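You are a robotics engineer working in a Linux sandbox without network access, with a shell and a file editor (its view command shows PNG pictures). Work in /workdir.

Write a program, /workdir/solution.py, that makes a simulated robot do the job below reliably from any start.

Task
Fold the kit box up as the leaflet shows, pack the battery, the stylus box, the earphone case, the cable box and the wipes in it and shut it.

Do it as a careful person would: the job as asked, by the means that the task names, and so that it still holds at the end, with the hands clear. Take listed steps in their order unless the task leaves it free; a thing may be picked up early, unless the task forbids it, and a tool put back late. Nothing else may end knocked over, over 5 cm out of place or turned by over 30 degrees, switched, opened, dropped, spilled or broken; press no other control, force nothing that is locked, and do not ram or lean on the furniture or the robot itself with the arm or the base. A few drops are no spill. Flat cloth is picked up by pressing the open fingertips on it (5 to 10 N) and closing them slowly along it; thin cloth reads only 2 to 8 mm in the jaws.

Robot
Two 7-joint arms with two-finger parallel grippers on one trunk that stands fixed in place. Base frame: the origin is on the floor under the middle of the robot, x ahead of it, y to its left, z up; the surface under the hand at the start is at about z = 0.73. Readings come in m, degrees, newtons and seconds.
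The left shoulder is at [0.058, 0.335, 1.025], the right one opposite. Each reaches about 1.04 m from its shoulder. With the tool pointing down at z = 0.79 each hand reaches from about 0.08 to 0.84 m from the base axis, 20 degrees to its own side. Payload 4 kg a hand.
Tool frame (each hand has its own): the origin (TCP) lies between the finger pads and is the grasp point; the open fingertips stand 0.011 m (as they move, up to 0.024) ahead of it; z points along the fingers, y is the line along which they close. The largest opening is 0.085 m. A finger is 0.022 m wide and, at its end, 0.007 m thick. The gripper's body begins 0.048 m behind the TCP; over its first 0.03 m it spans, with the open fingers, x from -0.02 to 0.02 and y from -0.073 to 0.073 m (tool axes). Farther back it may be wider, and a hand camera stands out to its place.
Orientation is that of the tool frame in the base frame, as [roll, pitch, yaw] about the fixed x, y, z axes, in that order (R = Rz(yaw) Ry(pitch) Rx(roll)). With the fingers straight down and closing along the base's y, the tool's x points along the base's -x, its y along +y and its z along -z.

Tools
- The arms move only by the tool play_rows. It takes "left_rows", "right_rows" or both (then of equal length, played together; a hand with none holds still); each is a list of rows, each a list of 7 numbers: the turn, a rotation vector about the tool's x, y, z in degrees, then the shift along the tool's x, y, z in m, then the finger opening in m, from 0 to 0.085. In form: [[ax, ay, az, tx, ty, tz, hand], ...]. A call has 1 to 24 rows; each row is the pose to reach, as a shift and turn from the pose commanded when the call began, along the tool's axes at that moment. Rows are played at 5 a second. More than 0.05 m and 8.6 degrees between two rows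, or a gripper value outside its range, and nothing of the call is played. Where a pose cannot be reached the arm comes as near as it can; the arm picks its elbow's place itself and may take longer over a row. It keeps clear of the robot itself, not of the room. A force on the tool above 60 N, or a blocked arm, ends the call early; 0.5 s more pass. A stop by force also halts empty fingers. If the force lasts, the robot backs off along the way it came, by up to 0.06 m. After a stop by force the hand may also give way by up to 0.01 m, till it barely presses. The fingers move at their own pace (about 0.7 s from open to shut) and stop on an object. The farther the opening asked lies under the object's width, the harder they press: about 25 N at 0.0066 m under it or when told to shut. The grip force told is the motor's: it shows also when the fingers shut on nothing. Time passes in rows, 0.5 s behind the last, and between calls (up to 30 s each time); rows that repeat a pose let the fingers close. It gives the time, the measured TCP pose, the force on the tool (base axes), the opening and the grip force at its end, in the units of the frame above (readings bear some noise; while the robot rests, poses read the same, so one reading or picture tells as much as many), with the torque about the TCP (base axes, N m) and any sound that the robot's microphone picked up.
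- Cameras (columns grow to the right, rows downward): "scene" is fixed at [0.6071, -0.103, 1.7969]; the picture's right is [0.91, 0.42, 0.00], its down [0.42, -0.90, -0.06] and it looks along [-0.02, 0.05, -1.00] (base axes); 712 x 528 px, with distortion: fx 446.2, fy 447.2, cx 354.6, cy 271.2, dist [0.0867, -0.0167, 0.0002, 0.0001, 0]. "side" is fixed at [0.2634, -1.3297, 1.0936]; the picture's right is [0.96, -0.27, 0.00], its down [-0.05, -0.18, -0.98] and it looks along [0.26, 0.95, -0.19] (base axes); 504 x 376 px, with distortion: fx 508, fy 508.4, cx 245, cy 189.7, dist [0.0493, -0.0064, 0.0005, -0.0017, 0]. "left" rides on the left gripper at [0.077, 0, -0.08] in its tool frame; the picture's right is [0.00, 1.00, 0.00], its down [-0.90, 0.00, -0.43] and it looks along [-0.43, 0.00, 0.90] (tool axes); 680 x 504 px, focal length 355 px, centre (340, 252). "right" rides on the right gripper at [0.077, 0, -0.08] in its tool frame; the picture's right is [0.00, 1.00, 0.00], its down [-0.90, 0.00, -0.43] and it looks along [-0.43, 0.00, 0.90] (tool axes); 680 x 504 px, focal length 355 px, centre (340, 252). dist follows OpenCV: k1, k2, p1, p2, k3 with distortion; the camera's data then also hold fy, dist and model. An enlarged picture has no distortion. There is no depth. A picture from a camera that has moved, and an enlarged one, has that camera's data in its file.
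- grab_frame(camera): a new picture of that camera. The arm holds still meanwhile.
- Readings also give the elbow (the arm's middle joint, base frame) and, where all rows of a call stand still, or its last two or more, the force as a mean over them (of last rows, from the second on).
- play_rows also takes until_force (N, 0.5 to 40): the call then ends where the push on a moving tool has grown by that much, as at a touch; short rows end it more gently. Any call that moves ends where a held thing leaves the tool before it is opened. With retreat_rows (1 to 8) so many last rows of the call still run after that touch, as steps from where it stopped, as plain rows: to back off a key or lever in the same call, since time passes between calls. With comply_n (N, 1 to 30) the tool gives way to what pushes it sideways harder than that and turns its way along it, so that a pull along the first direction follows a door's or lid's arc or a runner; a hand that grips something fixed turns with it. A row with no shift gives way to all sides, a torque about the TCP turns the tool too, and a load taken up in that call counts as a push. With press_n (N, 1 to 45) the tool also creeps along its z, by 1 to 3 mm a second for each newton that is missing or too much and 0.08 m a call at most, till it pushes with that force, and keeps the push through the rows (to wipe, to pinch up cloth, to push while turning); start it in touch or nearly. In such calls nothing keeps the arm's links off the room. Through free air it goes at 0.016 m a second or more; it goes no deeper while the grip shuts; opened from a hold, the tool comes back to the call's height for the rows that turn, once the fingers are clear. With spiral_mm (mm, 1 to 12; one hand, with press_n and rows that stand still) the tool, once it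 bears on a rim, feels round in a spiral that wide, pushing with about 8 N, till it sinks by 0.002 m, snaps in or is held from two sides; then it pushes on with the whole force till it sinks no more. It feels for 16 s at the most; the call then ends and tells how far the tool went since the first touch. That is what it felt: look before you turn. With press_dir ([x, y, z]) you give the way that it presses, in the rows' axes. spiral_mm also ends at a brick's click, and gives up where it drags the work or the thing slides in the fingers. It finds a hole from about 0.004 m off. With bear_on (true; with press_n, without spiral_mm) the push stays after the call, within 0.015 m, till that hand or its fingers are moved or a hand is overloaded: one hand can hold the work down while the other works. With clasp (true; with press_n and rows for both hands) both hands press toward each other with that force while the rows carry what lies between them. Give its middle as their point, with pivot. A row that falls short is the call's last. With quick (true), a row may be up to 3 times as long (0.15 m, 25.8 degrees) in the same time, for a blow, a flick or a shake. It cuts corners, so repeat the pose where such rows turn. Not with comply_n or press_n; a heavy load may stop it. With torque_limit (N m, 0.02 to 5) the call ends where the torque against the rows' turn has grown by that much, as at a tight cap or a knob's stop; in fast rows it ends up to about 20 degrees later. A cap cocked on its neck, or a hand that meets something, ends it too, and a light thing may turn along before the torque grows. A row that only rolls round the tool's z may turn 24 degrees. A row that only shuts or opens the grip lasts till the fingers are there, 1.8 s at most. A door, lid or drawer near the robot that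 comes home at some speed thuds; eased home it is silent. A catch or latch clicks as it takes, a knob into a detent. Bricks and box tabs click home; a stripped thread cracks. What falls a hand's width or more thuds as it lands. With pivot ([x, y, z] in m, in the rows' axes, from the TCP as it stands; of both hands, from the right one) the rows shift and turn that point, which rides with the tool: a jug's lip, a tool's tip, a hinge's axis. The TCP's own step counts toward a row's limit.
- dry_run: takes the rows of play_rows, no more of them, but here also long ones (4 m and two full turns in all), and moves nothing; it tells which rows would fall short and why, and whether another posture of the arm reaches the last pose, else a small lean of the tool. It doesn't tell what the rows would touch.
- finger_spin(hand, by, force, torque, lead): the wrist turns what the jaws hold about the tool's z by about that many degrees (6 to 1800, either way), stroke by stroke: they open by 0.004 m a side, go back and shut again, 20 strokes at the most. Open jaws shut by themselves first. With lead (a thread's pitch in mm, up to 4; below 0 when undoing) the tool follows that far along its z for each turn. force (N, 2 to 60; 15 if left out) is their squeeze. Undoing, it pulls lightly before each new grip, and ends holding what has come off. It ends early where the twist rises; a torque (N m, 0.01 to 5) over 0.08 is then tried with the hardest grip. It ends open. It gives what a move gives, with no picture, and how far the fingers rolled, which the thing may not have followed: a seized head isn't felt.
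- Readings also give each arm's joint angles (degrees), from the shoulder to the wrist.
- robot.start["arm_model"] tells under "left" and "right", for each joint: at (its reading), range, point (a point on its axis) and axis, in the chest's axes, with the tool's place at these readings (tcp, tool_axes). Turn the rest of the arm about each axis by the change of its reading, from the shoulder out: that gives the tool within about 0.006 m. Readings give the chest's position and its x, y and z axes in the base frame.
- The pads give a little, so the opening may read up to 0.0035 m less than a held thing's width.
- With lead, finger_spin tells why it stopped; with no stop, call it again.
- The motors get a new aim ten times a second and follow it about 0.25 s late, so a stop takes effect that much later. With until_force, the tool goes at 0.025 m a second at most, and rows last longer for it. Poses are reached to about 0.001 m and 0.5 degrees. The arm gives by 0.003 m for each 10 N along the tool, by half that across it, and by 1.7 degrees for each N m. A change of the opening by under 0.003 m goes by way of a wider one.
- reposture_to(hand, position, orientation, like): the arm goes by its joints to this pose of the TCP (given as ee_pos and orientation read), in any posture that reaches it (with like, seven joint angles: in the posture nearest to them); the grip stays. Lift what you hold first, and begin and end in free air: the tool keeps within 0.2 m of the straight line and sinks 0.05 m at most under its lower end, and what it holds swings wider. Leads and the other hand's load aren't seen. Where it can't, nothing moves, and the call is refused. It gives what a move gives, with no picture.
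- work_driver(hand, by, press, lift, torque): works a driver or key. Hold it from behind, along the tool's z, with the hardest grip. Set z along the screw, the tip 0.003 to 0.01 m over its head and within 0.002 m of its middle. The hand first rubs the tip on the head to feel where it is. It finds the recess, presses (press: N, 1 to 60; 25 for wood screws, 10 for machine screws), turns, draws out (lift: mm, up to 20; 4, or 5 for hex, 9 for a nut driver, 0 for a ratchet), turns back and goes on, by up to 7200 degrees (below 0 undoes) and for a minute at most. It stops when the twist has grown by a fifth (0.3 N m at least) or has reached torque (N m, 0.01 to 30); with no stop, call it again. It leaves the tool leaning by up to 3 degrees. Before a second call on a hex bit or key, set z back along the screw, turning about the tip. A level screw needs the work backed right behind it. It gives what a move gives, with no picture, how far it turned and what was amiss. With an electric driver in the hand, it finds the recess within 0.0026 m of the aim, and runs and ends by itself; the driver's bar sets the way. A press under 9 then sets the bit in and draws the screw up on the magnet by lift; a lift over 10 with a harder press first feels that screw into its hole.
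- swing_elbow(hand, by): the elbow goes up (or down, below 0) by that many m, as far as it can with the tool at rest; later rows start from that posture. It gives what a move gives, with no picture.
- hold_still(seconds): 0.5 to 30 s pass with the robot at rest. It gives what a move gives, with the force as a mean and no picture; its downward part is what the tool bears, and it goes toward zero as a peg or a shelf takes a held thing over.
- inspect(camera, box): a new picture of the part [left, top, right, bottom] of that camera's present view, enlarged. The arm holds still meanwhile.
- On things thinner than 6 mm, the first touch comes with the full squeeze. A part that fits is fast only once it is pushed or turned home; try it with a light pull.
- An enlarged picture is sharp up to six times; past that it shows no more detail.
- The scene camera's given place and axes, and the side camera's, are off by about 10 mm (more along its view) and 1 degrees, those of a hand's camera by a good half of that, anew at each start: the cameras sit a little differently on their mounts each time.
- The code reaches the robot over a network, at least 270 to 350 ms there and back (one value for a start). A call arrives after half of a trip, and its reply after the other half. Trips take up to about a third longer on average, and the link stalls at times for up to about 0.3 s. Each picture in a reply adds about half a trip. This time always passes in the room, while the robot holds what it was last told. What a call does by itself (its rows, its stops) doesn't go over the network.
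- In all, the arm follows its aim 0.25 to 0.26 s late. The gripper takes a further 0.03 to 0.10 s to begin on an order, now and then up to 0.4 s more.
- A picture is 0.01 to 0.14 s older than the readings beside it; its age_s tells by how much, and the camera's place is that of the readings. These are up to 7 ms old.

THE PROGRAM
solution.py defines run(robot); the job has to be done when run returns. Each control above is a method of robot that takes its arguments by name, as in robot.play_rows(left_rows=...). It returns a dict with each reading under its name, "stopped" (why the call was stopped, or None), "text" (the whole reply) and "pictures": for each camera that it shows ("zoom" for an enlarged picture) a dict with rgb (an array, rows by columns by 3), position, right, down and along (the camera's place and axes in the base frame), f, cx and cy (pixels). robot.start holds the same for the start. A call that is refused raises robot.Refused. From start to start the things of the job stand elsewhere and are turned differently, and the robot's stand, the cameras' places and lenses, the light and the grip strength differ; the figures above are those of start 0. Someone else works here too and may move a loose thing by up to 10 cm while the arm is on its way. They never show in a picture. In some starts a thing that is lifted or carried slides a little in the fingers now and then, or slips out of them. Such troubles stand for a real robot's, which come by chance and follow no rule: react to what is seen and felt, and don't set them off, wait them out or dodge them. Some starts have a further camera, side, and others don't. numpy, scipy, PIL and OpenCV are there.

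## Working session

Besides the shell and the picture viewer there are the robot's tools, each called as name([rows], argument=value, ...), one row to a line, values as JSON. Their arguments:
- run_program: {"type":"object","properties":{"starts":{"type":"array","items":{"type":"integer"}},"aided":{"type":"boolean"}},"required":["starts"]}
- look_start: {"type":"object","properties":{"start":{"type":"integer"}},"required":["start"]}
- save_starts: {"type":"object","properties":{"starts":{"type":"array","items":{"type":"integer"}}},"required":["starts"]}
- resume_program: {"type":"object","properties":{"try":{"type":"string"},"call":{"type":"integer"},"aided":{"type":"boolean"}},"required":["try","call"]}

Start 0 reads:
time: 0.0
left_ee_pos: [0.4984, 0.2163, 0.9693]
left_orientation: [-180.0, 0.0, -179.9]
left_ft_force: [0.5, -0.5, -0.8]
left_wrist_torque: [-0.01, 0.04, -0.03]
left_gripper_width: 0.0852
left_finger_force: 0.1
left_joint angles: [-18.4, 33.1, -52.7, 90.0, 27.4, 70.7, 140.9]
left_elbow: [0.2711, 0.4089, 1.3807]
right_ee_pos: [0.4416, -0.1279, 1.0518]
right_orientation: [179.9, 0.1, 180.0]
right_ft_force: [-0.4, 0.1, -1.1]
right_wrist_torque: [-0.02, -0.02, -0.01]
right_gripper_width: 0.0852
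right_finger_force: 0.0
right_joint angles: [2.1, 21.1, -37.1, 83.9, 12.8, 79.2, 140.3]
right_elbow: [0.2094, -0.3333, 1.4211]
chest position: [-0.0001, 0.0001, 1.0248]
chest axes: [[1.0, 0.0004, 0.0], [-0.0004, 1.0, 0.0], [0.0, 0.0, 1.0]]
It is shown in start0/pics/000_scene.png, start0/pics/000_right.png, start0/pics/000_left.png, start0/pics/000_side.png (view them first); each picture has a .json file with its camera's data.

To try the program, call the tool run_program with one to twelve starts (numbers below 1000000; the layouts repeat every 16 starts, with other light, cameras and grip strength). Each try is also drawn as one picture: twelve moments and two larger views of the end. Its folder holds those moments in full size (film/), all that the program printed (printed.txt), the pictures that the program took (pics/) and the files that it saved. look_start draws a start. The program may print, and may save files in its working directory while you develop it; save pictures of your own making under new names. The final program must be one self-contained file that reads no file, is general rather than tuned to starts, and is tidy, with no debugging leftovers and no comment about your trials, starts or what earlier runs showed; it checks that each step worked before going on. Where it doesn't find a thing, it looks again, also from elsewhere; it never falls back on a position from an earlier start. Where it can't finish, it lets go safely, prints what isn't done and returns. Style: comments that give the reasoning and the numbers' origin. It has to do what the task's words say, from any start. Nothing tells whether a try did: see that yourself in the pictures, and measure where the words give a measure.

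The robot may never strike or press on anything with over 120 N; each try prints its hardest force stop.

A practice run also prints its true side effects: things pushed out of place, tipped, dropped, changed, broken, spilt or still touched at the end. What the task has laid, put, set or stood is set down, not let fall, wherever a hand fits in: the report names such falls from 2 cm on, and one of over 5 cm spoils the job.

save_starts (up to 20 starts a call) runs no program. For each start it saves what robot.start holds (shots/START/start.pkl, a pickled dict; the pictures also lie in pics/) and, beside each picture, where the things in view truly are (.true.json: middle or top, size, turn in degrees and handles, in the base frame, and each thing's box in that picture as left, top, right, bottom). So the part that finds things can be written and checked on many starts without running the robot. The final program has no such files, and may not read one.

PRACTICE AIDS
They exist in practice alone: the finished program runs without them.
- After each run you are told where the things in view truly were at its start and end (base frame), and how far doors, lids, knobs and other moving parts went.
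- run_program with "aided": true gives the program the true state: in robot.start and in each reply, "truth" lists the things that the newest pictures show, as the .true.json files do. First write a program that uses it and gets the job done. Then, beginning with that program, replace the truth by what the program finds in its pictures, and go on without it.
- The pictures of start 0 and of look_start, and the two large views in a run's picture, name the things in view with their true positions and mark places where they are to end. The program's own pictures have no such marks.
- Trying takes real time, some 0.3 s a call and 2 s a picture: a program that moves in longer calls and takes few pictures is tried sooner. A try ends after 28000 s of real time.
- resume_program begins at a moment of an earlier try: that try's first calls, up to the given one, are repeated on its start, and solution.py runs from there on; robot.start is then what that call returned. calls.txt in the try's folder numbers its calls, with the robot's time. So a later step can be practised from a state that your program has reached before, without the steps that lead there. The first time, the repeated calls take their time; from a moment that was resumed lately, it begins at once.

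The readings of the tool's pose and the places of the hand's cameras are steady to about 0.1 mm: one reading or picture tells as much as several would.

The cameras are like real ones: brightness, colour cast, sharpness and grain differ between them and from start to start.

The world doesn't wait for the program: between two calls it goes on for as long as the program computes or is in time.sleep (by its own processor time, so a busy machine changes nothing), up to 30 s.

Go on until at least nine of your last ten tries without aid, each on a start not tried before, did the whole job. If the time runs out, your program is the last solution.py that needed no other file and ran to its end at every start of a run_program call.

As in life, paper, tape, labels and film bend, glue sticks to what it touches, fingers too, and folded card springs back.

```bash
cd /workdir; ls -laR . | head -50; nproc; free -g; python3 -V
```

```text
.:
total 16
drwxr-xr-x  4 agent agent 4096 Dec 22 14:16 .
drwxr-xr-x 22 root  root  4096 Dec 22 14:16 ..
drwxr-xr-x  2 agent agent 4096 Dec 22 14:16 pics
drwxr-xr-x  3 agent agent 4096 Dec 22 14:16 start0

./pics:
total 8
drwxr-xr-x 2 agent agent 4096 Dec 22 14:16 .
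drwxr-xr-x 4 agent agent 4096 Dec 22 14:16 ..

./start0:
total 12
drwxr-xr-x 3 agent agent 4096 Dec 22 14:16 .
drwxr-xr-x 4 agent agent 4096 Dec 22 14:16 ..
drwxr-xr-x 2 agent agent 4096 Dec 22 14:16 pics

./start0/pics:
total 1608
drwxr-xr-x 2 agent agent   4096 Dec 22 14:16 .
drwxr-xr-x 3 agent agent   4096 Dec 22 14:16 ..
-rw-r--r-- 1 agent agent    196 Jan  1  1970 000_left.json
-rw-r--r-- 1 agent agent 416436 Jan  1  1970 000_left.png
-rw-r--r-- 1 agent agent    195 Jan  1  1970 000_right.json
-rw-r--r-- 1 agent agent 416207 Jan  1  1970 000_right.png
-rw-r--r-- 1 agent agent    273 Jan  1  1970 000_scene.json
-rw-r--r-- 1 agent agent 514621 Jan  1  1970 000_scene.png
-rw-r--r-- 1 agent agent    275 Jan  1  1970 000_side.json
-rw-r--r-- 1 agent agent 266763 Jan  1  1970 000_side.png
2
               total        used        free      shared  buff/cache   available
Mem:               3           0           3           0           0           3
Swap:              0           0           0
Python 3.13.15
```

View /workdir/start0/pics/000_scene.png

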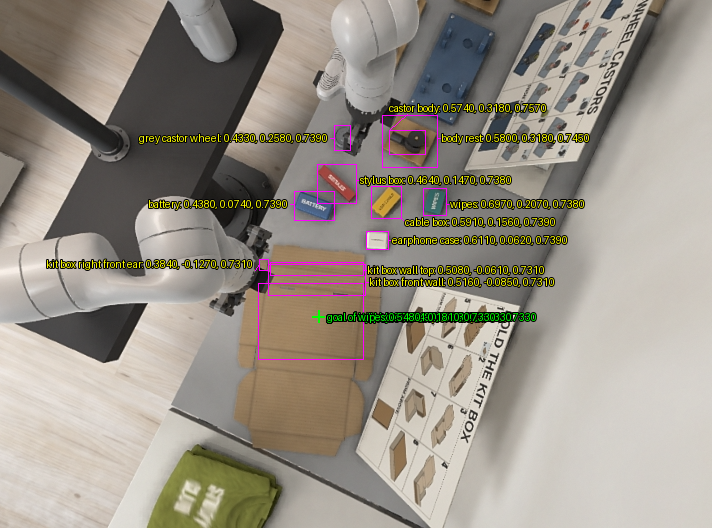

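View /workdir/start0/pics/000_right.png

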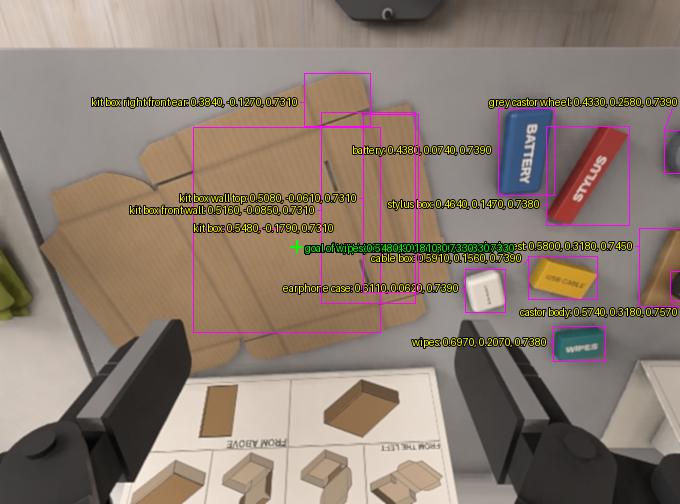

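View /workdir/start0/pics/000_left.png

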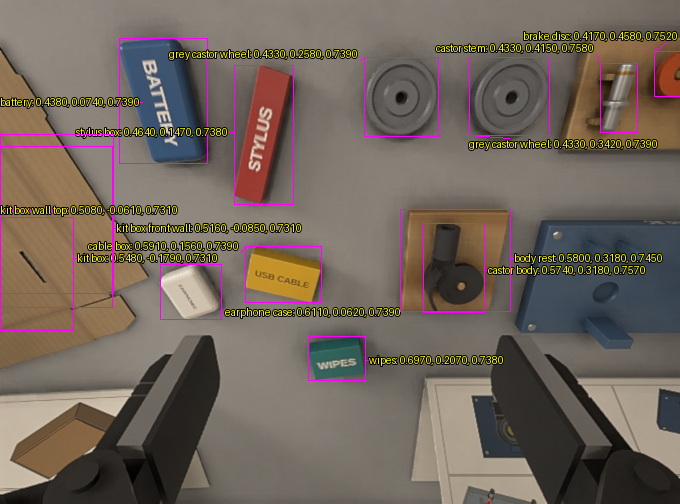

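View /workdir/start0/pics/000_side.png

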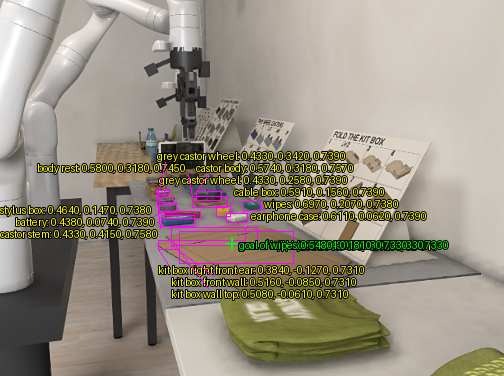

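save_starts(starts=[0,1,2,3,4,5,6,7,8,9,10,11,12,13,14,15])

```text
shots/0: start.pkl, pics/000_scene.true.json, pics/000_right.true.json, pics/000_left.true.json, pics/000_side.true.json
shots/1: start.pkl, pics/000_scene.true.json, pics/000_right.true.json, pics/000_left.true.json, pics/000_side.true.json
shots/2: start.pkl, pics/000_scene.true.json, pics/000_right.true.json, pics/000_left.true.json, pics/000_side.true.json
shots/3: start.pkl, pics/000_scene.true.json, pics/000_right.true.json, pics/000_left.true.json, pics/000_side.true.json
shots/4: start.pkl, pics/000_scene.true.json, pics/000_right.true.json, pics/000_left.true.json, pics/000_side.true.json
shots/5: start.pkl, pics/000_scene.true.json, pics/000_right.true.json, pics/000_left.true.json, pics/000_side.true.json
shots/6: start.pkl, pics/000_scene.true.json, pics/000_right.true.json, pics/000_left.true.json, pics/000_side.true.json
shots/7: start.pkl, pics/000_scene.true.json, pics/000_right.true.json, pics/000_left.true.json, pics/000_side.true.json
shots/8: start.pkl, pics/000_scene.true.json, pics/000_right.true.json, pics/000_left.true.json, pics/000_side.true.json
shots/9: start.pkl, pics/000_scene.true.json, pics/000_right.true.json, pics/000_left.true.json, pics/000_side.true.json
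shots/10: start.pkl, pics/000_scene.true.json, pics/000_right.true.json, pics/000_left.true.json, pics/000_side.true.json
shots/11: start.pkl, pics/000_scene.true.json, pics/000_right.true.json, pics/000_left.true.json, pics/000_side.true.json
shots/12: start.pkl, pics/000_scene.true.json, pics/000_right.true.json, pics/000_left.true.json, pics/000_side.true.json
shots/13: start.pkl, pics/000_scene.true.json, pics/000_right.true.json, pics/000_left.true.json, pics/000_side.true.json
shots/14: start.pkl, pics/000_scene.true.json, pics/000_right.true.json, pics/000_left.true.json, pics/000_side.true.json
shots/15: start.pkl, pics/000_scene.true.json, pics/000_right.true.json, pics/000_left.true.json, pics/000_side.true.json
```

```bash
cd /workdir; cat start0/pics/*.json; ls -R shots | head -40
```

```text
{"position": [0.4207, 0.2159, 1.0492], "right": [-0.0009, 1.0, -0.0002], "down": [0.9018, 0.0009, 0.4322], "along": [0.4322, 0.0002, -0.9018], "f": 355.3, "cx": 340.0, "cy": 252.0, "age_s": 0.025}{"position": [0.3648, -0.1281, 1.1311], "right": [-0.0009, 1.0, 0.001], "down": [0.9014, 0.0004, 0.4331], "along": [0.4331, 0.0012, -0.9014], "f": 355.3, "cx": 340.0, "cy": 252.0, "age_s": 0.039}{"position": [0.6071, -0.103, 1.7969], "right": [0.906, 0.4233, 0.0], "down": [0.4225, -0.9045, -0.0577], "along": [-0.0244, 0.0522, -0.9983], "f": 446.2, "cx": 354.6, "cy": 271.2, "fy": 447.2, "dist": [0.0867, -0.0167, 0.0002, 0.0001, 0], "model": "radial", "age_s": 0.06}{"position": [0.2634, -1.3297, 1.0936], "right": [0.9635, -0.2678, 0.0], "down": [-0.0506, -0.182, -0.982], "along": [0.263, 0.9461, -0.1889], "f": 508.0, "cx": 245.0, "cy": 189.7, "fy": 508.4, "dist": [0.0493, -0.0064, 0.0005, -0.0017, 0], "model": "radial", "age_s": 0.087}shots:
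0
1
10
11
12
13
14
15
2
3
4
5
6
7
8
9

shots/0:
pics
start.pkl

shots/0/pics:
000_left.json
000_left.png
000_left.true.json
000_right.json
000_right.png
000_right.true.json
000_scene.json
000_scene.png
000_scene.true.json
000_side.json
000_side.png
000_side.true.json

shots/1:
pics
start.pkl
```

```bash
cd /workdir; cat shots/0/pics/000_scene.true.json; echo; cat shots/0/pics/000_right.true.json | head -c 1500; python3 -c "
import pickle
s=pickle.load(open('shots/0/start.pkl','rb'))
for k,v in s.items():
    if k=='pictures':
        for c,p in v.items(): print(c,{a:(b if a!='rgb' else b.shape) for a,b in p.items()})
    else: print(k,repr(v)[:3000])
"
```

```text
{"time_s": 0.0, "things": [{"name": "kit box", "centre": [0.548, -0.179, 0.731], "size": [0.233, 0.153, 0.003], "yaw": -161.0, "tilt": 0, "foot_top_z": [0.73, 0.733], "box": [258, 283, 363, 359]}, {"name": "battery", "centre": [0.438, 0.074, 0.739], "size": [0.044, 0.088, 0.019], "yaw": -85.0, "tilt": 0, "foot_top_z": [0.73, 0.749], "box": [294, 191, 334, 220]}, {"name": "kit box inside", "top": [0.548, -0.181, 0.733], "size": [0.206, 0.116], "yaw": -161.0}, {"name": "stylus box", "centre": [0.464, 0.147, 0.738], "size": [0.024, 0.105, 0.017], "yaw": 72.0, "tilt": 0, "foot_top_z": [0.73, 0.747], "box": [317, 164, 356, 203]}, {"name": "earphone case", "centre": [0.611, 0.062, 0.739], "size": [0.042, 0.052, 0.019], "yaw": -70.0, "tilt": 0, "foot_top_z": [0.73, 0.749], "box": [366, 231, 388, 249]}, {"name": "cable box", "centre": [0.591, 0.156, 0.739], "size": [0.038, 0.066, 0.018], "yaw": -15.0, "tilt": 0, "foot_top_z": [0.73, 0.748], "box": [371, 186, 401, 218]}, {"name": "wipes", "centre": [0.697, 0.207, 0.738], "size": [0.04, 0.056, 0.017], "yaw": 10.0, "tilt": 0, "foot_top_z": [0.73, 0.747], "box": [423, 188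, 446, 215]}, {"name": "grey castor wheel", "centre": [0.433, 0.258, 0.739], "size": [0.055, 0.055, 0.018], "yaw": -90.0, "tilt": 0, "foot_top_z": [0.73, 0.748], "box": [334, 125, 350, 150]}, {"name": "castor body", "centre": [0.574, 0.318, 0.757], "size": [0.053, 0.027, 0.079], "yaw": -90.0, "tilt": 90, "foot_top_z": [0.744, 0.771], "box": [389, 130, 425, 154]}, {"name": "body rest", "centre": [0.58, 0.318, 0.745], "size": [0.09, 0.106, 0.03], "yaw": -90.0, "tilt": 0, "foot_top_z": [0.73, 0.76], "box": [382, 115, 437, 167]}, {"name": "grey castor wheel", "centre": [0.433, 0.342, 0.739], "size": [0.055, 0.055, 0.018], "yaw": -90.0, "tilt": 0, "foot_top_z": [0.73, 0.748]}, {"name": "castor stem", "centre": [0.433, 0.415, 0.758], "size": [0.016, 0.016, 0.046], "yaw": -90.0, "tilt": 90, "foot_top_z": [0.75, 0.766]}, {"name": "kit box right front ear", "centre": [0.384, -0.127, 0.731], "handles": [[0.381, -0.105, 0.731]], "moves": "turns", "axis": [0.95, 0.32, 0.0], "pivot": [0.392, -0.154, 0.731], "now": -0.0, "shut_open": [90.0, 0.0], "box": [259, 259, 268, 270]}, {"name": "kit box front wall", "centre": [0.516, -0.085, 0.731], "moves": "turns", "axis": [0.95, 0.32, 0.0], "pivot": [0.523, -0.107, 0.731], "now": -0.0, "shut_open": [90.0, 0.0], "box": [268, 264, 365, 295]}, {"name": "kit box wall top", "centre": [0.508, -0.061, 0.731], "moves": "turns", "axis": [0.95, 0.32, 0.0], "pivot": [0.509, -0.064, 0.731], "now": -0.0, "shut_open": [90.0, 0.0], "box": [270, 262, 363, 275]}, {"name": "brake disc", "centre": [0.417, 0.458, 0.752], "size": [0.03, 0.03, 0.005], "yaw": -90.0, "tilt": 0, "foot_top_z": [0.75, 0.755]}]}
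{"time_s": 0.0, "things": [{"name": "kit box", "centre": [0.548, -0.179, 0.731], "size": [0.233, 0.153, 0.003], "yaw": -161.0, "tilt": 0, "foot_top_z": [0.73, 0.733], "box": [193, 127, 380, 332]}, {"name": "battery", "centre": [0.438, 0.074, 0.739], "size": [0.044, 0.088, 0.019], "yaw": -85.0, "tilt": 0, "foot_top_z": [0.73, 0.749], "box": [498, 108, 554, 195]}, {"name": "kit box inside", "top": [0.548, -0.181, 0.733], "size": [0.206, 0.116], "yaw": -161.0}, {"name": "stylus box", "centre": [0.464, 0.147, 0.738], "size": [0.024, 0.105, 0.017], "yaw": 72.0, "tilt": 0, "foot_top_z": [0.73, 0.747], "box": [546, 126, 629, 225]}, {"name": "earphone case", "centre": [0.611, 0.062, 0.739], "size": [0.042, 0.052, 0.019], "yaw": -70.0, "tilt": 0, "foot_top_z": [0.73, 0.749], "box": [465, 269, 505, 312]}, {"name": "cable box", "centre": [0.591, 0.156, 0.739], "size": [0.038, 0.066, 0.018], "yaw": -15.0, "tilt": 0, "foot_top_z": [0.73, 0.748], "box": [528, 256, 597, 299]}, {"name": "wipes", "centre": [0.697, 0.207, 0.738], "size": [0.04, 0.056, 0.017], "yaw": 10.0, "tilt": 0, "foot_top_z": [0.73, 0.747], "box": [553, 326, 605, 361]}, {"name": "grey castor wheel", "centre": [0.433, 0.258, 0.739], "size": [0.055, 0.055, 0.018], "yaw": -90.0, "tilt": 0, "foot_top_z": [0.73, 0.748], "box": [664, 130, 680, 173]}, {"name": "castor body", "centre": [0.574, 0.318, 0.757], "size": [0.053, 0.027, 0.079], "yaw": -90.0, "tilt": 90, "foot_top_z": [0.744, 0.771], "box": [670, 271, 680, 300]}, {"name"stopped None
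text 'time: 0.0\nleft_ee_pos: [0.4984, 0.2163, 0.9693]\nleft_orientation: [-180.0, 0.0, -179.9]\nleft_ft_force: [0.5, -0.5, -0.8]\nleft_wrist_torque: [-0.01, 0.04, -0.03]\nleft_gripper_width: 0.0852\nleft_finger_force: 0.1\nleft_joint angles: [-18.4, 33.1, -52.7, 90.0, 27.4, 70.7, 140.9]\nleft_elbow: [0.2711, 0.4089, 1.3807]\nright_ee_pos: [0.4416, -0.1279, 1.0518]\nright_orientation: [179.9, 0.1, 180.0]\nright_ft_force: [-0.4, 0.1, -1.1]\nright_wrist_torque: [-0.02, -0.02, -0.01]\nright_gripper_width: 0.0852\nright_finger_force: 0.0\nright_joint angles: [2.1, 21.1, -37.1, 83.9, 12.8, 79.2, 140.3]\nright_elbow: [0.2094, -0.3333, 1.4211]\nchest position: [-0.0001, 0.0001, 1.0248]\nchest axes: [[1.0, 0.0004, 0.0], [-0.0004, 1.0, 0.0], [0.0, 0.0, 1.0]]'
time 0.0
left_ee_pos [0.4984, 0.2163, 0.9693]
left_orientation [-180.0, 0.0, -179.9]
left_ft_force [0.5, -0.5, -0.8]
left_wrist_torque [-0.01, 0.04, -0.03]
left_gripper_width 0.0852
left_finger_force 0.1
left_joint angles [-18.4, 33.1, -52.7, 90.0, 27.4, 70.7, 140.9]
left_elbow [0.2711, 0.4089, 1.3807]
right_ee_pos [0.4416, -0.1279, 1.0518]
right_orientation [179.9, 0.1, 180.0]
right_ft_force [-0.4, 0.1, -1.1]
right_wrist_torque [-0.02, -0.02, -0.01]
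right_gripper_width 0.0852
right_finger_force 0.0
right_joint angles [2.1, 21.1, -37.1, 83.9, 12.8, 79.2, 140.3]
right_elbow [0.2094, -0.3333, 1.4211]
chest position [-0.0001, 0.0001, 1.0248]
chest axes [[1.0, 0.0004, 0.0], [-0.0004, 1.0, 0.0], [0.0, 0.0, 1.0]]
scene {'position': array([ 0.6071, -0.103 ,  1.7969]), 'right': array([0.906 , 0.4233, 0.    ]), 'down': array([ 0.4225, -0.9045, -0.0577]), 'along': array([-0.0244,  0.0522, -0.9983]), 'f': 446.2, 'cx': 354.6, 'cy': 271.2, 'fy': 447.2, 'dist': array([ 0.0867, -0.0167,  0.0002,  0.0001,  0.    ]), 'model': 'radial', 'age_s': 0.06, 'rgb': (528, 712, 3)}
right {'position': array([ 0.3648, -0.1281,  1.1311]), 'right': array([-9.e-04,  1.e+00,  1.e-03]), 'down': array([9.014e-01, 4.000e-04, 4.331e-01]), 'along': array([ 0.4331,  0.0012, -0.9014]), 'f': 355.3, 'cx': 340.0, 'cy': 252.0, 'age_s': 0.039, 'rgb': (504, 680, 3)}
left {'position': array([0.4207, 0.2159, 1.0492]), 'right': array([-9.e-04,  1.e+00, -2.e-04]), 'down': array([9.018e-01, 9.000e-04, 4.322e-01]), 'along': array([ 4.322e-01,  2.000e-04, -9.018e-01]), 'f': 355.3, 'cx': 340.0, 'cy': 252.0, 'age_s': 0.025, 'rgb': (504, 680, 3)}
side {'position': array([ 0.2634, -1.3297,  1.0936]), 'right': array([ 0.9635, -0.2678,  0.    ]), 'down': array([-0.0506, -0.182 , -0.982 ]), 'along': array([ 0.263 ,  0.9461, -0.1889]), 'f': 508.0, 'cx': 245.0, 'cy': 189.7, 'fy': 508.4, 'dist': array([ 0.0493, -0.0064,  0.0005, -0.0017,  0.    ]), 'model': 'radial', 'age_s': 0.087, 'rgb': (376, 504, 3)}
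arm_model {'left': {'at': [-18.39, 33.09, -52.75, 90.03, 27.42, 70.67, 140.85], 'range': [[-175.0, 175.0], [-126.0, 126.0], [-175.0, 175.0], [2.0, 145.0], [-175.0, 175.0], [-117.0, 117.0], [-175.0, 175.0]], 'point': [[0.06, 0.33, -0.1284], [0.0583, 0.3351, 0.0], [0.1653, 0.3774, 0.1763], [0.2714, 0.4086, 0.3553], [0.4212, 0.2795, 0.2891], [0.4987, 0.2163, 0.2541], [0.4986, 0.2161, 0.0866]], 'axis': [[0.0, 0.0, -1.0], [-0.3155, 0.9489, 0.0], [0.518, 0.1722, 0.8378], [0.4419, 0.7848, -0.4345], [0.7321, -0.5954, -0.3308], [0.6309, 0.7758, 0.0], [0.0002, -0.0002, -1.0]], 'slides': [False, False, False, False, False, False, False], 'tcp': [0.4986, 0.2161, -0.0554], 'tool_axes': [[-1.0, -0.0005, -0.0002], [-0.0005, 1.0, -0.0002], [0.0002, -0.0002, -1.0]]}, 'right': {'at': [2.12, 21.09, -37.1, 83.93, 12.75, 79.15, 140.26], 'range': [[-175.0, 175.0], [-126.0, 126.0], [-175.0, 175.0], [2.0, 145.0], [-175.0, 175.0], [-117.0, 117.0], [-175.0, 175.0]], 'point': [[0.06, -0.33, -0.1284], [0.0602, -0.3354, 0.0], [0.1361, -0.3389, 0.1963], [0.208, -0.3312, 0.394], [0.3616, -0.1953, 0.3564], [0.4415, -0.1286, 0.3366], [0.4416, -0.1283, 0.1691]], 'axis': [[0.0, 0.0, 1.0], [-0.037, 0.9993, 0.0], [-0.3596, -0.0133, -0.933], [-0.5919, 0.7762, 0.2171], [-0.7553, -0.6282, 0.1869], [-0.6394, 0.7688, 0.0003], [-0.0009, -0.0011, 1.0]], 'slides': [False, False, False, False, False, False, False], 'tcp': [0.4417, -0.1282, 0.0271], 'tool_axes': [[-1.0, -0.0001, -0.0009], [-0.0001, 1.0, 0.0011], [0.0009, 0.0011, -1.0]]}}
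```

```bash
cd /workdir; python3 -c "
from PIL import Image
ims=[Image.open(f'shots/{i}/pics/000_scene.png').convert('RGB') for i in range(16)]
print([i.size for i in ims])
for k in range(4):
    W=Image.new('RGB',(1440,1080))
    for j in range(4):
        W.paste(ims[k*4+j].resize((720,540)),((j%2)*720,(j//2)*540))
    W.save(f'pics/m{k}.png')
"
```

```text
[(712, 528), (712, 528), (712, 528), (712, 528), (712, 528), (712, 528), (712, 528), (712, 528), (712, 528), (712, 528), (712, 528), (712, 528), (712, 528), (712, 528), (712, 528), (712, 528)]
```

View /workdir/pics/m0.png

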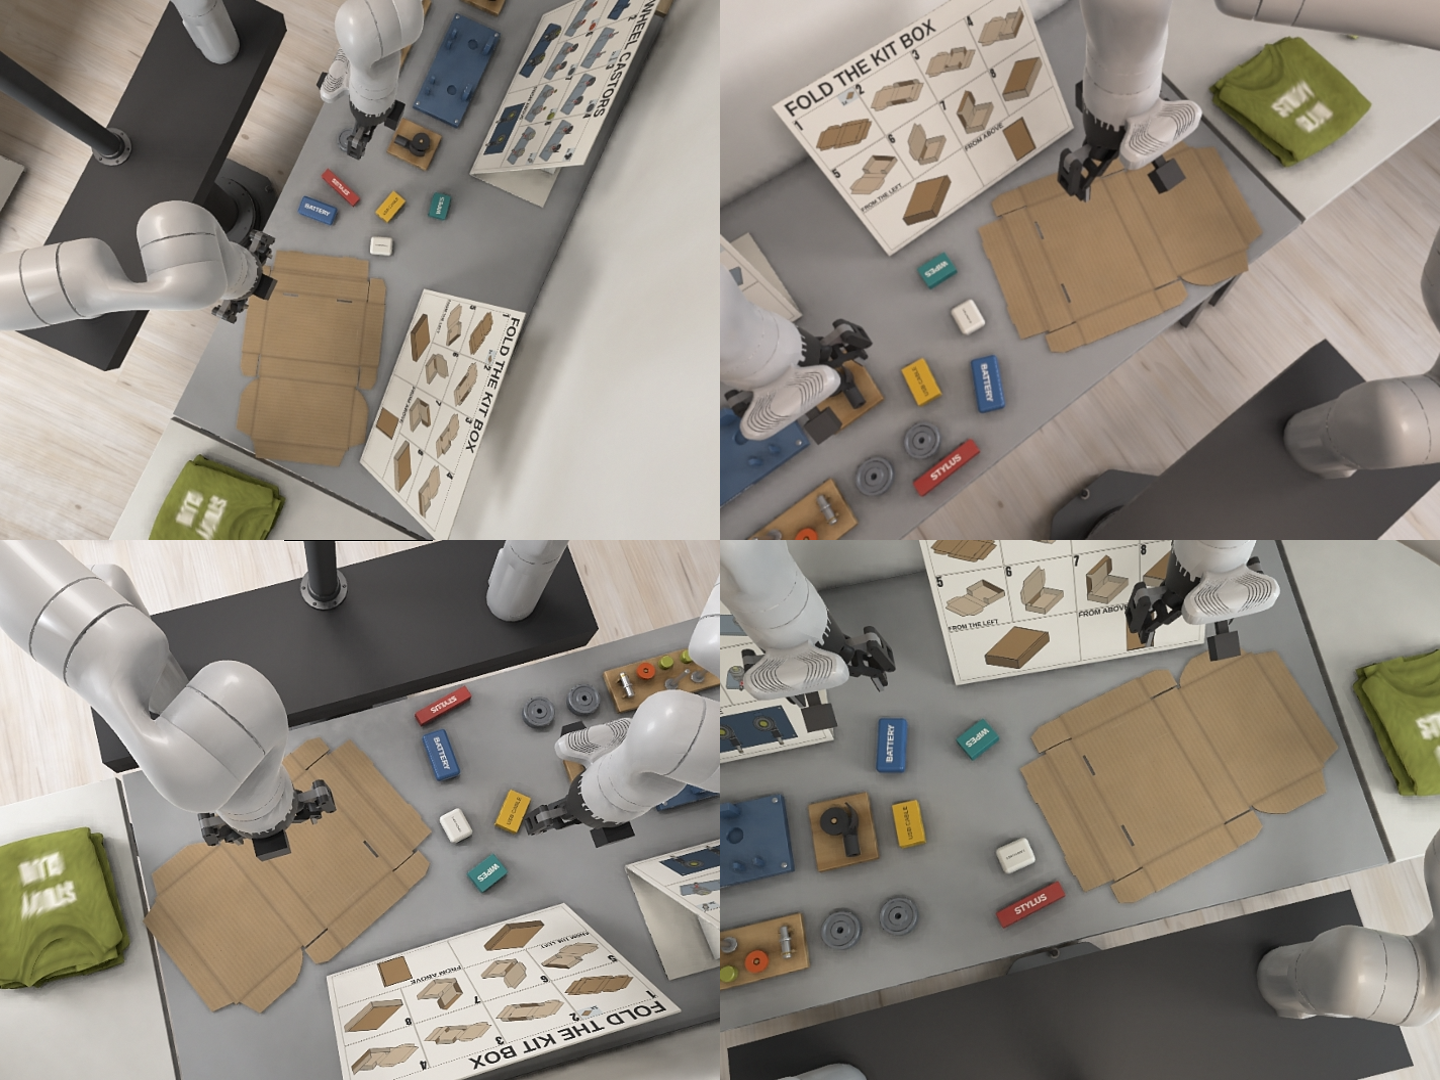

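View /workdir/pics/m1.png

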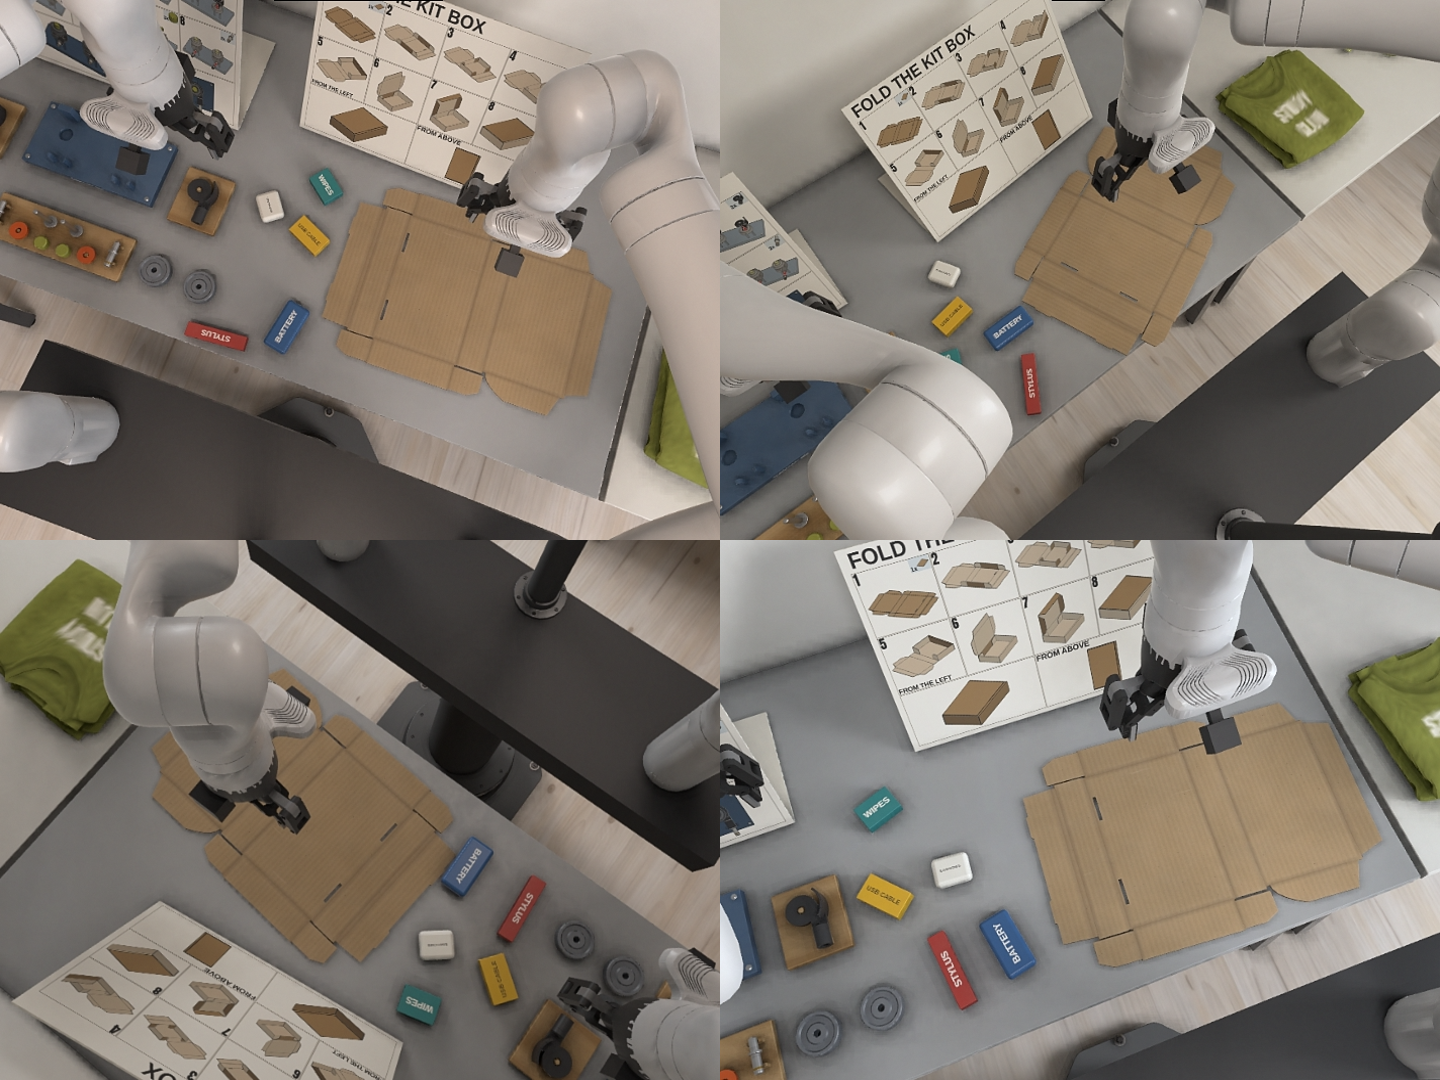

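```bash
cd /workdir; python3 -c "
import json,pickle,glob
for i in range(16):
    T={}
    for f in glob.glob(f'shots/{i}/pics/*.true.json'):
        for t in json.load(open(f))['things']:
            T[t['name']]=t
    s=pickle.load(open(f'shots/{i}/start.pkl','rb'))
    print(i, 'box',T['kit box']['centre'],T['kit box']['size'],T['kit box']['yaw'],'in',T['kit box inside']['size'], 'side' in s, s['chest position'], s['left_ee_pos'],s['right_ee_pos'])
    print('    ',[(n[:4],T[n]['centre'][:2],T[n]['yaw']) for n in ['battery','stylus box','earphone case','cable box','wipes'] if n in T])
    print('    ',[T[n]['size'] for n in ['battery','stylus box','earphone case','cable box','wipes'] if n in T])
    print('    ',[n for n in T if n.startswith('kit box ')])
"
```

```text
0 box [0.548, -0.179, 0.731] [0.233, 0.153, 0.003] -161.0 in [0.206, 0.116] False [-0.0001, 0.0001, 1.0248] [0.4984, 0.2163, 0.9693] [0.4416, -0.1279, 1.0518]
     [('batt', [0.438, 0.074], -85.0), ('styl', [0.464, 0.147], 72.0), ('earp', [0.611, 0.062], -70.0), ('cabl', [0.591, 0.156], -15.0), ('wipe', [0.697, 0.207], 10.0)]
     [[0.044, 0.088, 0.019], [0.024, 0.105, 0.017], [0.042, 0.052, 0.019], [0.038, 0.066, 0.018], [0.04, 0.056, 0.017]]
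     ['kit box inside', 'kit box right front ear', 'kit box front wall', 'kit box wall top']
1 box [0.535, -0.252, 0.731] [0.233, 0.153, 0.003] 165.0 in [0.206, 0.116] False [-0.0001, -0.0, 1.0249] [0.5134, 0.1783, 0.9777] [0.4854, -0.2444, 1.0707]
     [('batt', [0.443, 0.028], 66.0), ('styl', [0.377, 0.149], 180.0), ('earp', [0.556, -0.008], -96.0), ('cabl', [0.512, 0.112], -97.0), ('wipe', [0.659, -0.013], -2.0)]
     [[0.044, 0.088, 0.019], [0.024, 0.105, 0.017], [0.042, 0.052, 0.019], [0.038, 0.066, 0.018], [0.04, 0.056, 0.017]]
     ['kit box inside']
2 box [0.407, -0.14, 0.731] [0.233, 0.153, 0.003] -155.0 in [0.206, 0.116] False [-0.0, 0.0, 1.0248] [0.5021, 0.2079, 0.9699] [0.4266, -0.1718, 1.0726]
     [('batt', [0.31, 0.117], -88.0), ('styl', [0.223, 0.148], -166.0), ('earp', [0.438, 0.104], -79.0), ('cabl', [0.442, 0.207], 49.0), ('wipe', [0.531, 0.131], -159.0)]
     [[0.044, 0.088, 0.019], [0.024, 0.105, 0.017], [0.042, 0.052, 0.019], [0.038, 0.066, 0.018], [0.04, 0.056, 0.017]]
     ['kit box inside', 'kit box left front ear', 'kit box back wall', 'kit box inner wall', 'kit box wall top', 'kit box front wall']
3 box [0.402, -0.209, 0.731] [0.233, 0.153, 0.003] -166.0 in [0.206, 0.116] False [0.0, 0.0002, 1.0247] [0.5156, 0.1718, 1.0155] [0.4874, -0.2403, 1.0402]
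     [('batt', [0.549, 0.173], -103.0), ('styl', [0.253, 0.014], -166.0), ('earp', [0.331, 0.02], 11.0), ('cabl', [0.418, 0.169], -90.0), ('wipe', [0.529, 0.039], 27.0)]
     [[0.044, 0.088, 0.019], [0.024, 0.105, 0.017], [0.042, 0.052, 0.019], [0.038, 0.066, 0.018], [0.04, 0.056, 0.017]]
     ['kit box inside', 'kit box left back ear', 'kit box left side', 'kit box back wall', 'kit box left lid wing', 'kit box lid', 'kit box left front ear']
4 box [0.476, -0.128, 0.731] [0.233, 0.153, 0.003] -178.0 in [0.206, 0.116] False [-0.0001, -0.0, 1.0248] [0.4754, 0.2628, 1.0413] [0.5137, -0.1766, 1.0366]
     [('batt', [0.321, 0.089], -101.0), ('styl', [0.265, 0.197], 5.0), ('earp', [0.513, 0.198], -53.0), ('cabl', [0.487, 0.111], 155.0), ('wipe', [0.584, 0.116], 141.0)]
     [[0.044, 0.088, 0.019], [0.024, 0.105, 0.017], [0.042, 0.052, 0.019], [0.038, 0.066, 0.018], [0.04, 0.056, 0.017]]
     ['kit box inside', 'kit box back wall', 'kit box left back ear', 'kit box left side', 'kit box lid', 'kit box front wall']
5 box [0.458, -0.152, 0.731] [0.233, 0.153, 0.003] -156.0 in [0.206, 0.116] False [0.0001, -0.0002, 1.025] [0.5131, 0.3606, 1.0252] [0.4354, -0.1483, 1.0488]
     [('batt', [0.457, 0.101], -179.0), ('styl', [0.35, 0.128], -120.0), ('earp', [0.618, 0.138], 122.0), ('cabl', [0.539, 0.171], -169.0), ('wipe', [0.463, 0.225], -110.0)]
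     [[0.044, 0.088, 0.019], [0.024, 0.105, 0.017], [0.042, 0.052, 0.019], [0.038, 0.066, 0.018], [0.04, 0.056, 0.017]]
     ['kit box inside', 'kit box front wall', 'kit box back wall']
6 box [0.478, -0.038, 0.731] [0.233, 0.153, 0.003] 174.0 in [0.206, 0.116] False [0.0001, -0.0, 1.0248] [0.4982, 0.3809, 0.9808] [0.5363, -0.0858, 1.0231]
     [('batt', [0.391, 0.168], -89.0), ('styl', [0.393, 0.27], -86.0), ('earp', [0.516, 0.198], -140.0), ('cabl', [0.5, 0.298], 143.0), ('wipe', [0.6, 0.227], -164.0)]
     [[0.044, 0.088, 0.019], [0.024, 0.105, 0.017], [0.042, 0.052, 0.019], [0.038, 0.066, 0.018], [0.04, 0.056, 0.017]]
     ['kit box inside', 'kit box back wall', 'kit box left side', 'kit box left back ear']
7 box [0.422, -0.123, 0.731] [0.233, 0.153, 0.003] 175.0 in [0.206, 0.116] False [0.0, -0.0, 1.0249] [0.5584, 0.3743, 0.9751] [0.444, -0.1193, 1.0611]
     [('batt', [0.353, 0.128], -79.0), ('styl', [0.347, 0.208], -82.0), ('earp', [0.479, 0.169], 175.0), ('cabl', [0.476, 0.266], 133.0), ('wipe', [0.605, 0.241], -160.0)]
     [[0.044, 0.088, 0.019], [0.024, 0.105, 0.017], [0.042, 0.052, 0.019], [0.038, 0.066, 0.018], [0.04, 0.056, 0.017]]
     ['kit box inside', 'kit box front wall', 'kit box back wall']
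8 box [0.446, -0.06, 0.731] [0.233, 0.153, 0.003] 170.0 in [0.206, 0.116] False [0.0001, 0.0, 1.0248] [0.5066, 0.4615, 1.0715] [0.451, -0.0894, 1.0306]
     [('batt', [0.392, 0.183], -96.0), ('styl', [0.425, 0.287], 87.0), ('earp', [0.537, 0.312], -11.0), ('cabl', [0.636, 0.257], -158.0), ('wipe', [0.527, 0.206], -169.0)]
     [[0.044, 0.088, 0.019], [0.024, 0.105, 0.017], [0.042, 0.052, 0.019], [0.038, 0.066, 0.018], [0.04, 0.056, 0.017]]
     ['kit box inside', 'kit box back wall', 'kit box front wall', 'kit box left side', 'kit box left back ear', 'kit box right side', 'kit box wall top', 'kit box right back ear']
9 box [0.531, -0.107, 0.731] [0.233, 0.153, 0.003] 176.0 in [0.206, 0.116] False [0.0001, -0.0001, 1.0248] [0.4804, 0.2537, 1.0239] [0.4516, -0.0855, 1.0462]
     [('batt', [0.468, 0.135], -92.0), ('styl', [0.417, 0.204], -93.0), ('earp', [0.603, 0.153], -146.0), ('cabl', [0.536, 0.283], -73.0), ('wipe', [0.727, 0.13], 111.0)]
     [[0.044, 0.088, 0.019], [0.024, 0.105, 0.017], [0.042, 0.052, 0.019], [0.038, 0.066, 0.018], [0.04, 0.056, 0.017]]
     ['kit box inside', 'kit box right side', 'kit box right front ear', 'kit box front wall', 'kit box right back ear', 'kit box wall top']
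10 box [0.5, -0.119, 0.731] [0.233, 0.153, 0.003] -167.0 in [0.206, 0.116] False [-0.0002, -0.0, 1.0249] [0.505, 0.3811, 1.0009] [0.4544, -0.0705, 1.0503]
     [('batt', [0.378, 0.154], -100.0), ('styl', [0.375, 0.234], -79.0), ('earp', [0.476, 0.167], 72.0), ('cabl', [0.583, 0.276], 111.0), ('wipe', [0.606, 0.14], -118.0)]
     [[0.044, 0.088, 0.019], [0.024, 0.105, 0.017], [0.042, 0.052, 0.019], [0.038, 0.066, 0.018], [0.04, 0.056, 0.017]]
     ['kit box inside', 'kit box front wall', 'kit box wall top']
11 box [0.43, -0.067, 0.731] [0.233, 0.153, 0.003] -177.0 in [0.206, 0.116] False [-0.0001, -0.0002, 1.0248] [0.5061, 0.3701, 0.9645] [0.5311, -0.1147, 1.0198]
     [('batt', [0.271, 0.177], 170.0), ('styl', [0.354, 0.29], -91.0), ('earp', [0.413, 0.157], -59.0), ('cabl', [0.551, 0.323], 94.0), ('wipe', [0.448, 0.23], -89.0)]
     [[0.044, 0.088, 0.019], [0.024, 0.105, 0.017], [0.042, 0.052, 0.019], [0.038, 0.066, 0.018], [0.04, 0.056, 0.017]]
     ['kit box inside', 'kit box left back ear', 'kit box left side', 'kit box back wall', 'kit box left lid wing']
12 box [0.6, -0.242, 0.731] [0.233, 0.153, 0.003] -177.0 in [0.206, 0.116] False [0.0001, -0.0, 1.0249] [0.5247, 0.1413, 0.9883] [0.4678, -0.2769, 1.0406]
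     [('batt', [0.477, -0.01], -114.0), ('styl', [0.503, 0.081], 108.0), ('earp', [0.752, -0.057], -101.0), ('cabl', [0.63, 0.084], 135.0), ('wipe', [0.746, 0.072], 4.0)]
     [[0.044, 0.088, 0.019], [0.024, 0.105, 0.017], [0.042, 0.052, 0.019], [0.038, 0.066, 0.018], [0.04, 0.056, 0.017]]
     ['kit box inside', 'kit box right side', 'kit box right back ear', 'kit box right front ear']
13 box [0.491, -0.204, 0.731] [0.233, 0.153, 0.003] 177.0 in [0.206, 0.116] False [0.0001, 0.0001, 1.0248] [0.5019, 0.2085, 0.9783] [0.4745, -0.2655, 1.0513]
     [('batt', [0.401, 0.024], -94.0), ('styl', [0.466, 0.118], -75.0), ('earp', [0.586, 0.058], 178.0), ('cabl', [0.67, 0.16], 68.0), ('wipe', [0.655, 0.033], -154.0)]
     [[0.044, 0.088, 0.019], [0.024, 0.105, 0.017], [0.042, 0.052, 0.019], [0.038, 0.066, 0.018], [0.04, 0.056, 0.017]]
     ['kit box inside', 'kit box back wall', 'kit box right back ear']
14 box [0.559, -0.154, 0.731] [0.233, 0.153, 0.003] 180.0 in [0.206, 0.116] False [-0.0001, -0.0002, 1.0247] [0.5163, 0.1699, 0.9935] [0.511, -0.1843, 1.0448]
     [('batt', [0.463, 0.057], -98.0), ('styl', [0.47, 0.138], 87.0), ('earp', [0.596, 0.108], -3.0), ('cabl', [0.676, 0.085], -88.0), ('wipe', [0.719, 0.019], -96.0)]
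     [[0.044, 0.088, 0.019], [0.024, 0.105, 0.017], [0.042, 0.052, 0.019], [0.038, 0.066, 0.018], [0.04, 0.056, 0.017]]
     ['kit box inside', 'kit box inner wall', 'kit box back wall', 'kit box right side', 'kit box wall top']
15 box [0.46, -0.09, 0.731] [0.233, 0.153, 0.003] -163.0 in [0.206, 0.116] False [-0.0001, 0.0001, 1.0248] [0.4598, 0.2898, 1.0417] [0.4525, -0.0815, 1.0384]
     [('batt', [0.413, 0.182], 10.0), ('styl', [0.34, 0.17], -162.0), ('earp', [0.495, 0.182], -103.0), ('cabl', [0.587, 0.225], 173.0), ('wipe', [0.611, 0.13], -71.0)]
     [[0.044, 0.088, 0.019], [0.024, 0.105, 0.017], [0.042, 0.052, 0.019], [0.038, 0.066, 0.018], [0.04, 0.056, 0.017]]
     ['kit box inside', 'kit box front wall', 'kit box back wall', 'kit box wall top', 'kit box right side', 'kit box inner wall']
```

```bash
cd /workdir; cat > solution.py <<'EOF'
import json
def run(robot):
    print(json.dumps(robot.start.get("truth"), default=str))
    print([k for k in robot.start])
    r = robot.inspect(camera="scene", box=[40, 0, 370, 260])
    print(r["text"])
    for b in ([60,60,200,165],[170,0,320,112],[90,130,230,235],[200,50,350,162],[250,130,550,355]):
        r = robot.inspect(camera="scene", box=b)
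    print([ (k, {a:b for a,b in v.items() if a!='rgb'}, v['rgb'].shape) for k,v in r["pictures"].items()])
    print(json.dumps(r.get("truth"), default=str))
EOF
```

```text
(no output)
```

run_program(starts=[1], aided=true)

```text
start 1: the program ran to its end; ended at 3 s after 6 calls; force stops 0; side effects: none; picture: runs/002_start1/film.png
truly, at the start (base frame, m): kit box middle [0.535, -0.252, 0.731], turned 165.0 degrees; battery middle [0.443, 0.028, 0.739], turned 66.0 degrees; kit box inside top [0.535, -0.254, 0.733], turned 165.0 degrees; stylus box middle [0.377, 0.149, 0.738], turned 180.0 degrees; earphone case middle [0.556, -0.008, 0.739], turned -96.0 degrees; cable box middle [0.512, 0.112, 0.739], turned -97.0 degrees; wipes middle [0.659, -0.013, 0.738], turned -2.0 degrees; castor body middle [0.574, 0.218, 0.757], turned -90.0 degrees; grey castor wheel middle [0.433, 0.158, 0.739], turned -90.0 degrees; body rest middle [0.58, 0.218, 0.745], turned -90.0 degrees; grey castor wheel middle [0.433, 0.242, 0.739], turned -90.0 degrees; castor stem middle [0.433, 0.315, 0.758], turned -90.0 degrees; brake disc middle [0.417, 0.358, 0.752], turned -90.0 degrees; castor axle middle [0.451, 0.396, 0.771], turned -90.0 degrees; hub cap middle [0.411, 0.4, 0.748], turned -90.0 degrees; castor axle middle [0.451, 0.444, 0.771], turned -90.0 degrees
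truly, at the end (base frame, m): kit box middle [0.535, -0.252, 0.731], turned 165.0 degrees; battery middle [0.443, 0.028, 0.739], turned 66.0 degrees; kit box inside top [0.535, -0.254, 0.733], turned 165.0 degrees; stylus box middle [0.377, 0.149, 0.738], turned 180.0 degrees; earphone case middle [0.556, -0.008, 0.739], turned -96.0 degrees; cable box middle [0.512, 0.112, 0.739], turned -97.0 degrees; wipes middle [0.659, -0.013, 0.738], turned -2.0 degrees; castor body middle [0.574, 0.218, 0.757], turned -90.0 degrees; grey castor wheel middle [0.433, 0.158, 0.739], turned -90.0 degrees; body rest middle [0.58, 0.218, 0.745], turned -90.0 degrees; grey castor wheel middle [0.433, 0.242, 0.739], turned -90.0 degrees; castor stem middle [0.433, 0.315, 0.758], turned -90.0 degrees; brake disc middle [0.417, 0.358, 0.752], turned -90.0 degrees; castor axle middle [0.451, 0.396, 0.771], turned -90.0 degrees; hub cap middle [0.411, 0.4, 0.748], turned -90.0 degrees; castor axle middle [0.451, 0.444, 0.771], turned -90.0 degrees
ts own
[('zoom', {'position': array([0.2226, 0.0093, 1.7124]), 'right': array([-0.6116, -0.7912,  0.    ]), 'down': array([-0.7458,  0.5765, -0.3338]), 'along': array([ 0.2641, -0.2041, -0.9426]), 'f': 1359.9, 'cx': 250.9, 'cy': 329.6, 'age_s': 0.093}, (526, 712, 3))]
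[{"name": "kit box", "centre": [0.535, -0.252, 0.731], "size": [0.233, 0.153, 0.003], "yaw": 165.0, "tilt": 0, "foot_top_z": [0.73, 0.733]}, {"name": "battery", "centre": [0.443, 0.028, 0.739], "size": [0.044, 0.088, 0.019], "yaw": 66.0, "tilt": 0, "foot_top_z": [0.73, 0.749]}, {"name": "kit box inside", "top": [0.535, -0.254, 0.733], "size": [0.206, 0.116], "yaw": 165.0}, {"name": "stylus box", "centre": [0.377, 0.149, 0.738], "size": [0.024, 0.105, 0.017], "yaw": 180.0, "tilt": 0, "foot_top_z": [0.73, 0.747]}, {"name": "earphone case", "centre": [0.556, -0.008, 0.739], "size": [0.042, 0.052, 0.019], "yaw": -96.0, "tilt": 0, "foot_top_z": [0.73, 0.749]}, {"name": "cable box", "centre": [0.512, 0.112, 0.739], "size": [0.038, 0.066, 0.018], "yaw": -97.0, "tilt": 0, "foot_top_z": [0.73, 0.748]}, {"name": "wipes", "centre": [0.659, -0.013, 0.738], "size": [0.04, 0.056, 0.017], "yaw": -2.0, "tilt": 0, "foot_top_z": [0.73, 0.747]}, {"name": "castor body", "centre": [0.574, 0.218, 0.757], "size": [0.053, 0.027, 0.079], "yaw": -90.0, "tilt": 90, "foot_top_z": [0.744, 0.771]}, {"name": "grey castor wheel", "centre": [0.433, 0.158, 0.739], "size": [0.055, 0.055, 0.018], "yaw": -90.0, "tilt": 0, "foot_top_z": [0.73, 0.748]}, {"name": "body rest", "centre": [0.58, 0.218, 0.745], "size": [0.09, 0.106, 0.03], "yaw": -90.0, "tilt": 0, "foot_top_z": [0.73, 0.76]}, {"name": "grey castor wheel", "centre": [0.433, 0.242, 0.739], "size": [0.055, 0.055, 0.018], "yaw": -90.0, "tilt": 0, "foot_top_z": [0.73, 0.748]}, {"name": "castor stem", "centre": [0.433, 0.315, 0.758], "size": [0.016, 0.016, 0.046], "yaw": -90.0, "tilt": 90, "foot_top_z": [0.75, 0.766]}, {"name": "brake disc", "centre": [0.417, 0.358, 0.752], "size": [0.03, 0.03, 0.005], "yaw": -90.0, "tilt": 0, "foot_top_z": [0.75, 0.755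]}, {"name": "castor axle", "centre": [0.451, 0.396, 0.771], "size": [0.022, 0.022, 0.058], "yaw": -90.0, "tilt": 0, "foot_top_z": [0.742, 0.799]}, {"name": "hub cap", "centre": [0.411, 0.4, 0.748], "size": [0.022, 0.022, 0.012], "yaw": -90.0, "tilt": 0, "foot_top_z": [0.742, 0.754]}, {"name": "castor axle", "centre": [0.451, 0.444, 0.771], "size": [0.022, 0.022, 0.058], "yaw": -90.0, "tilt": 0, "foot_top_z": [0.742, 0.799]}]
```

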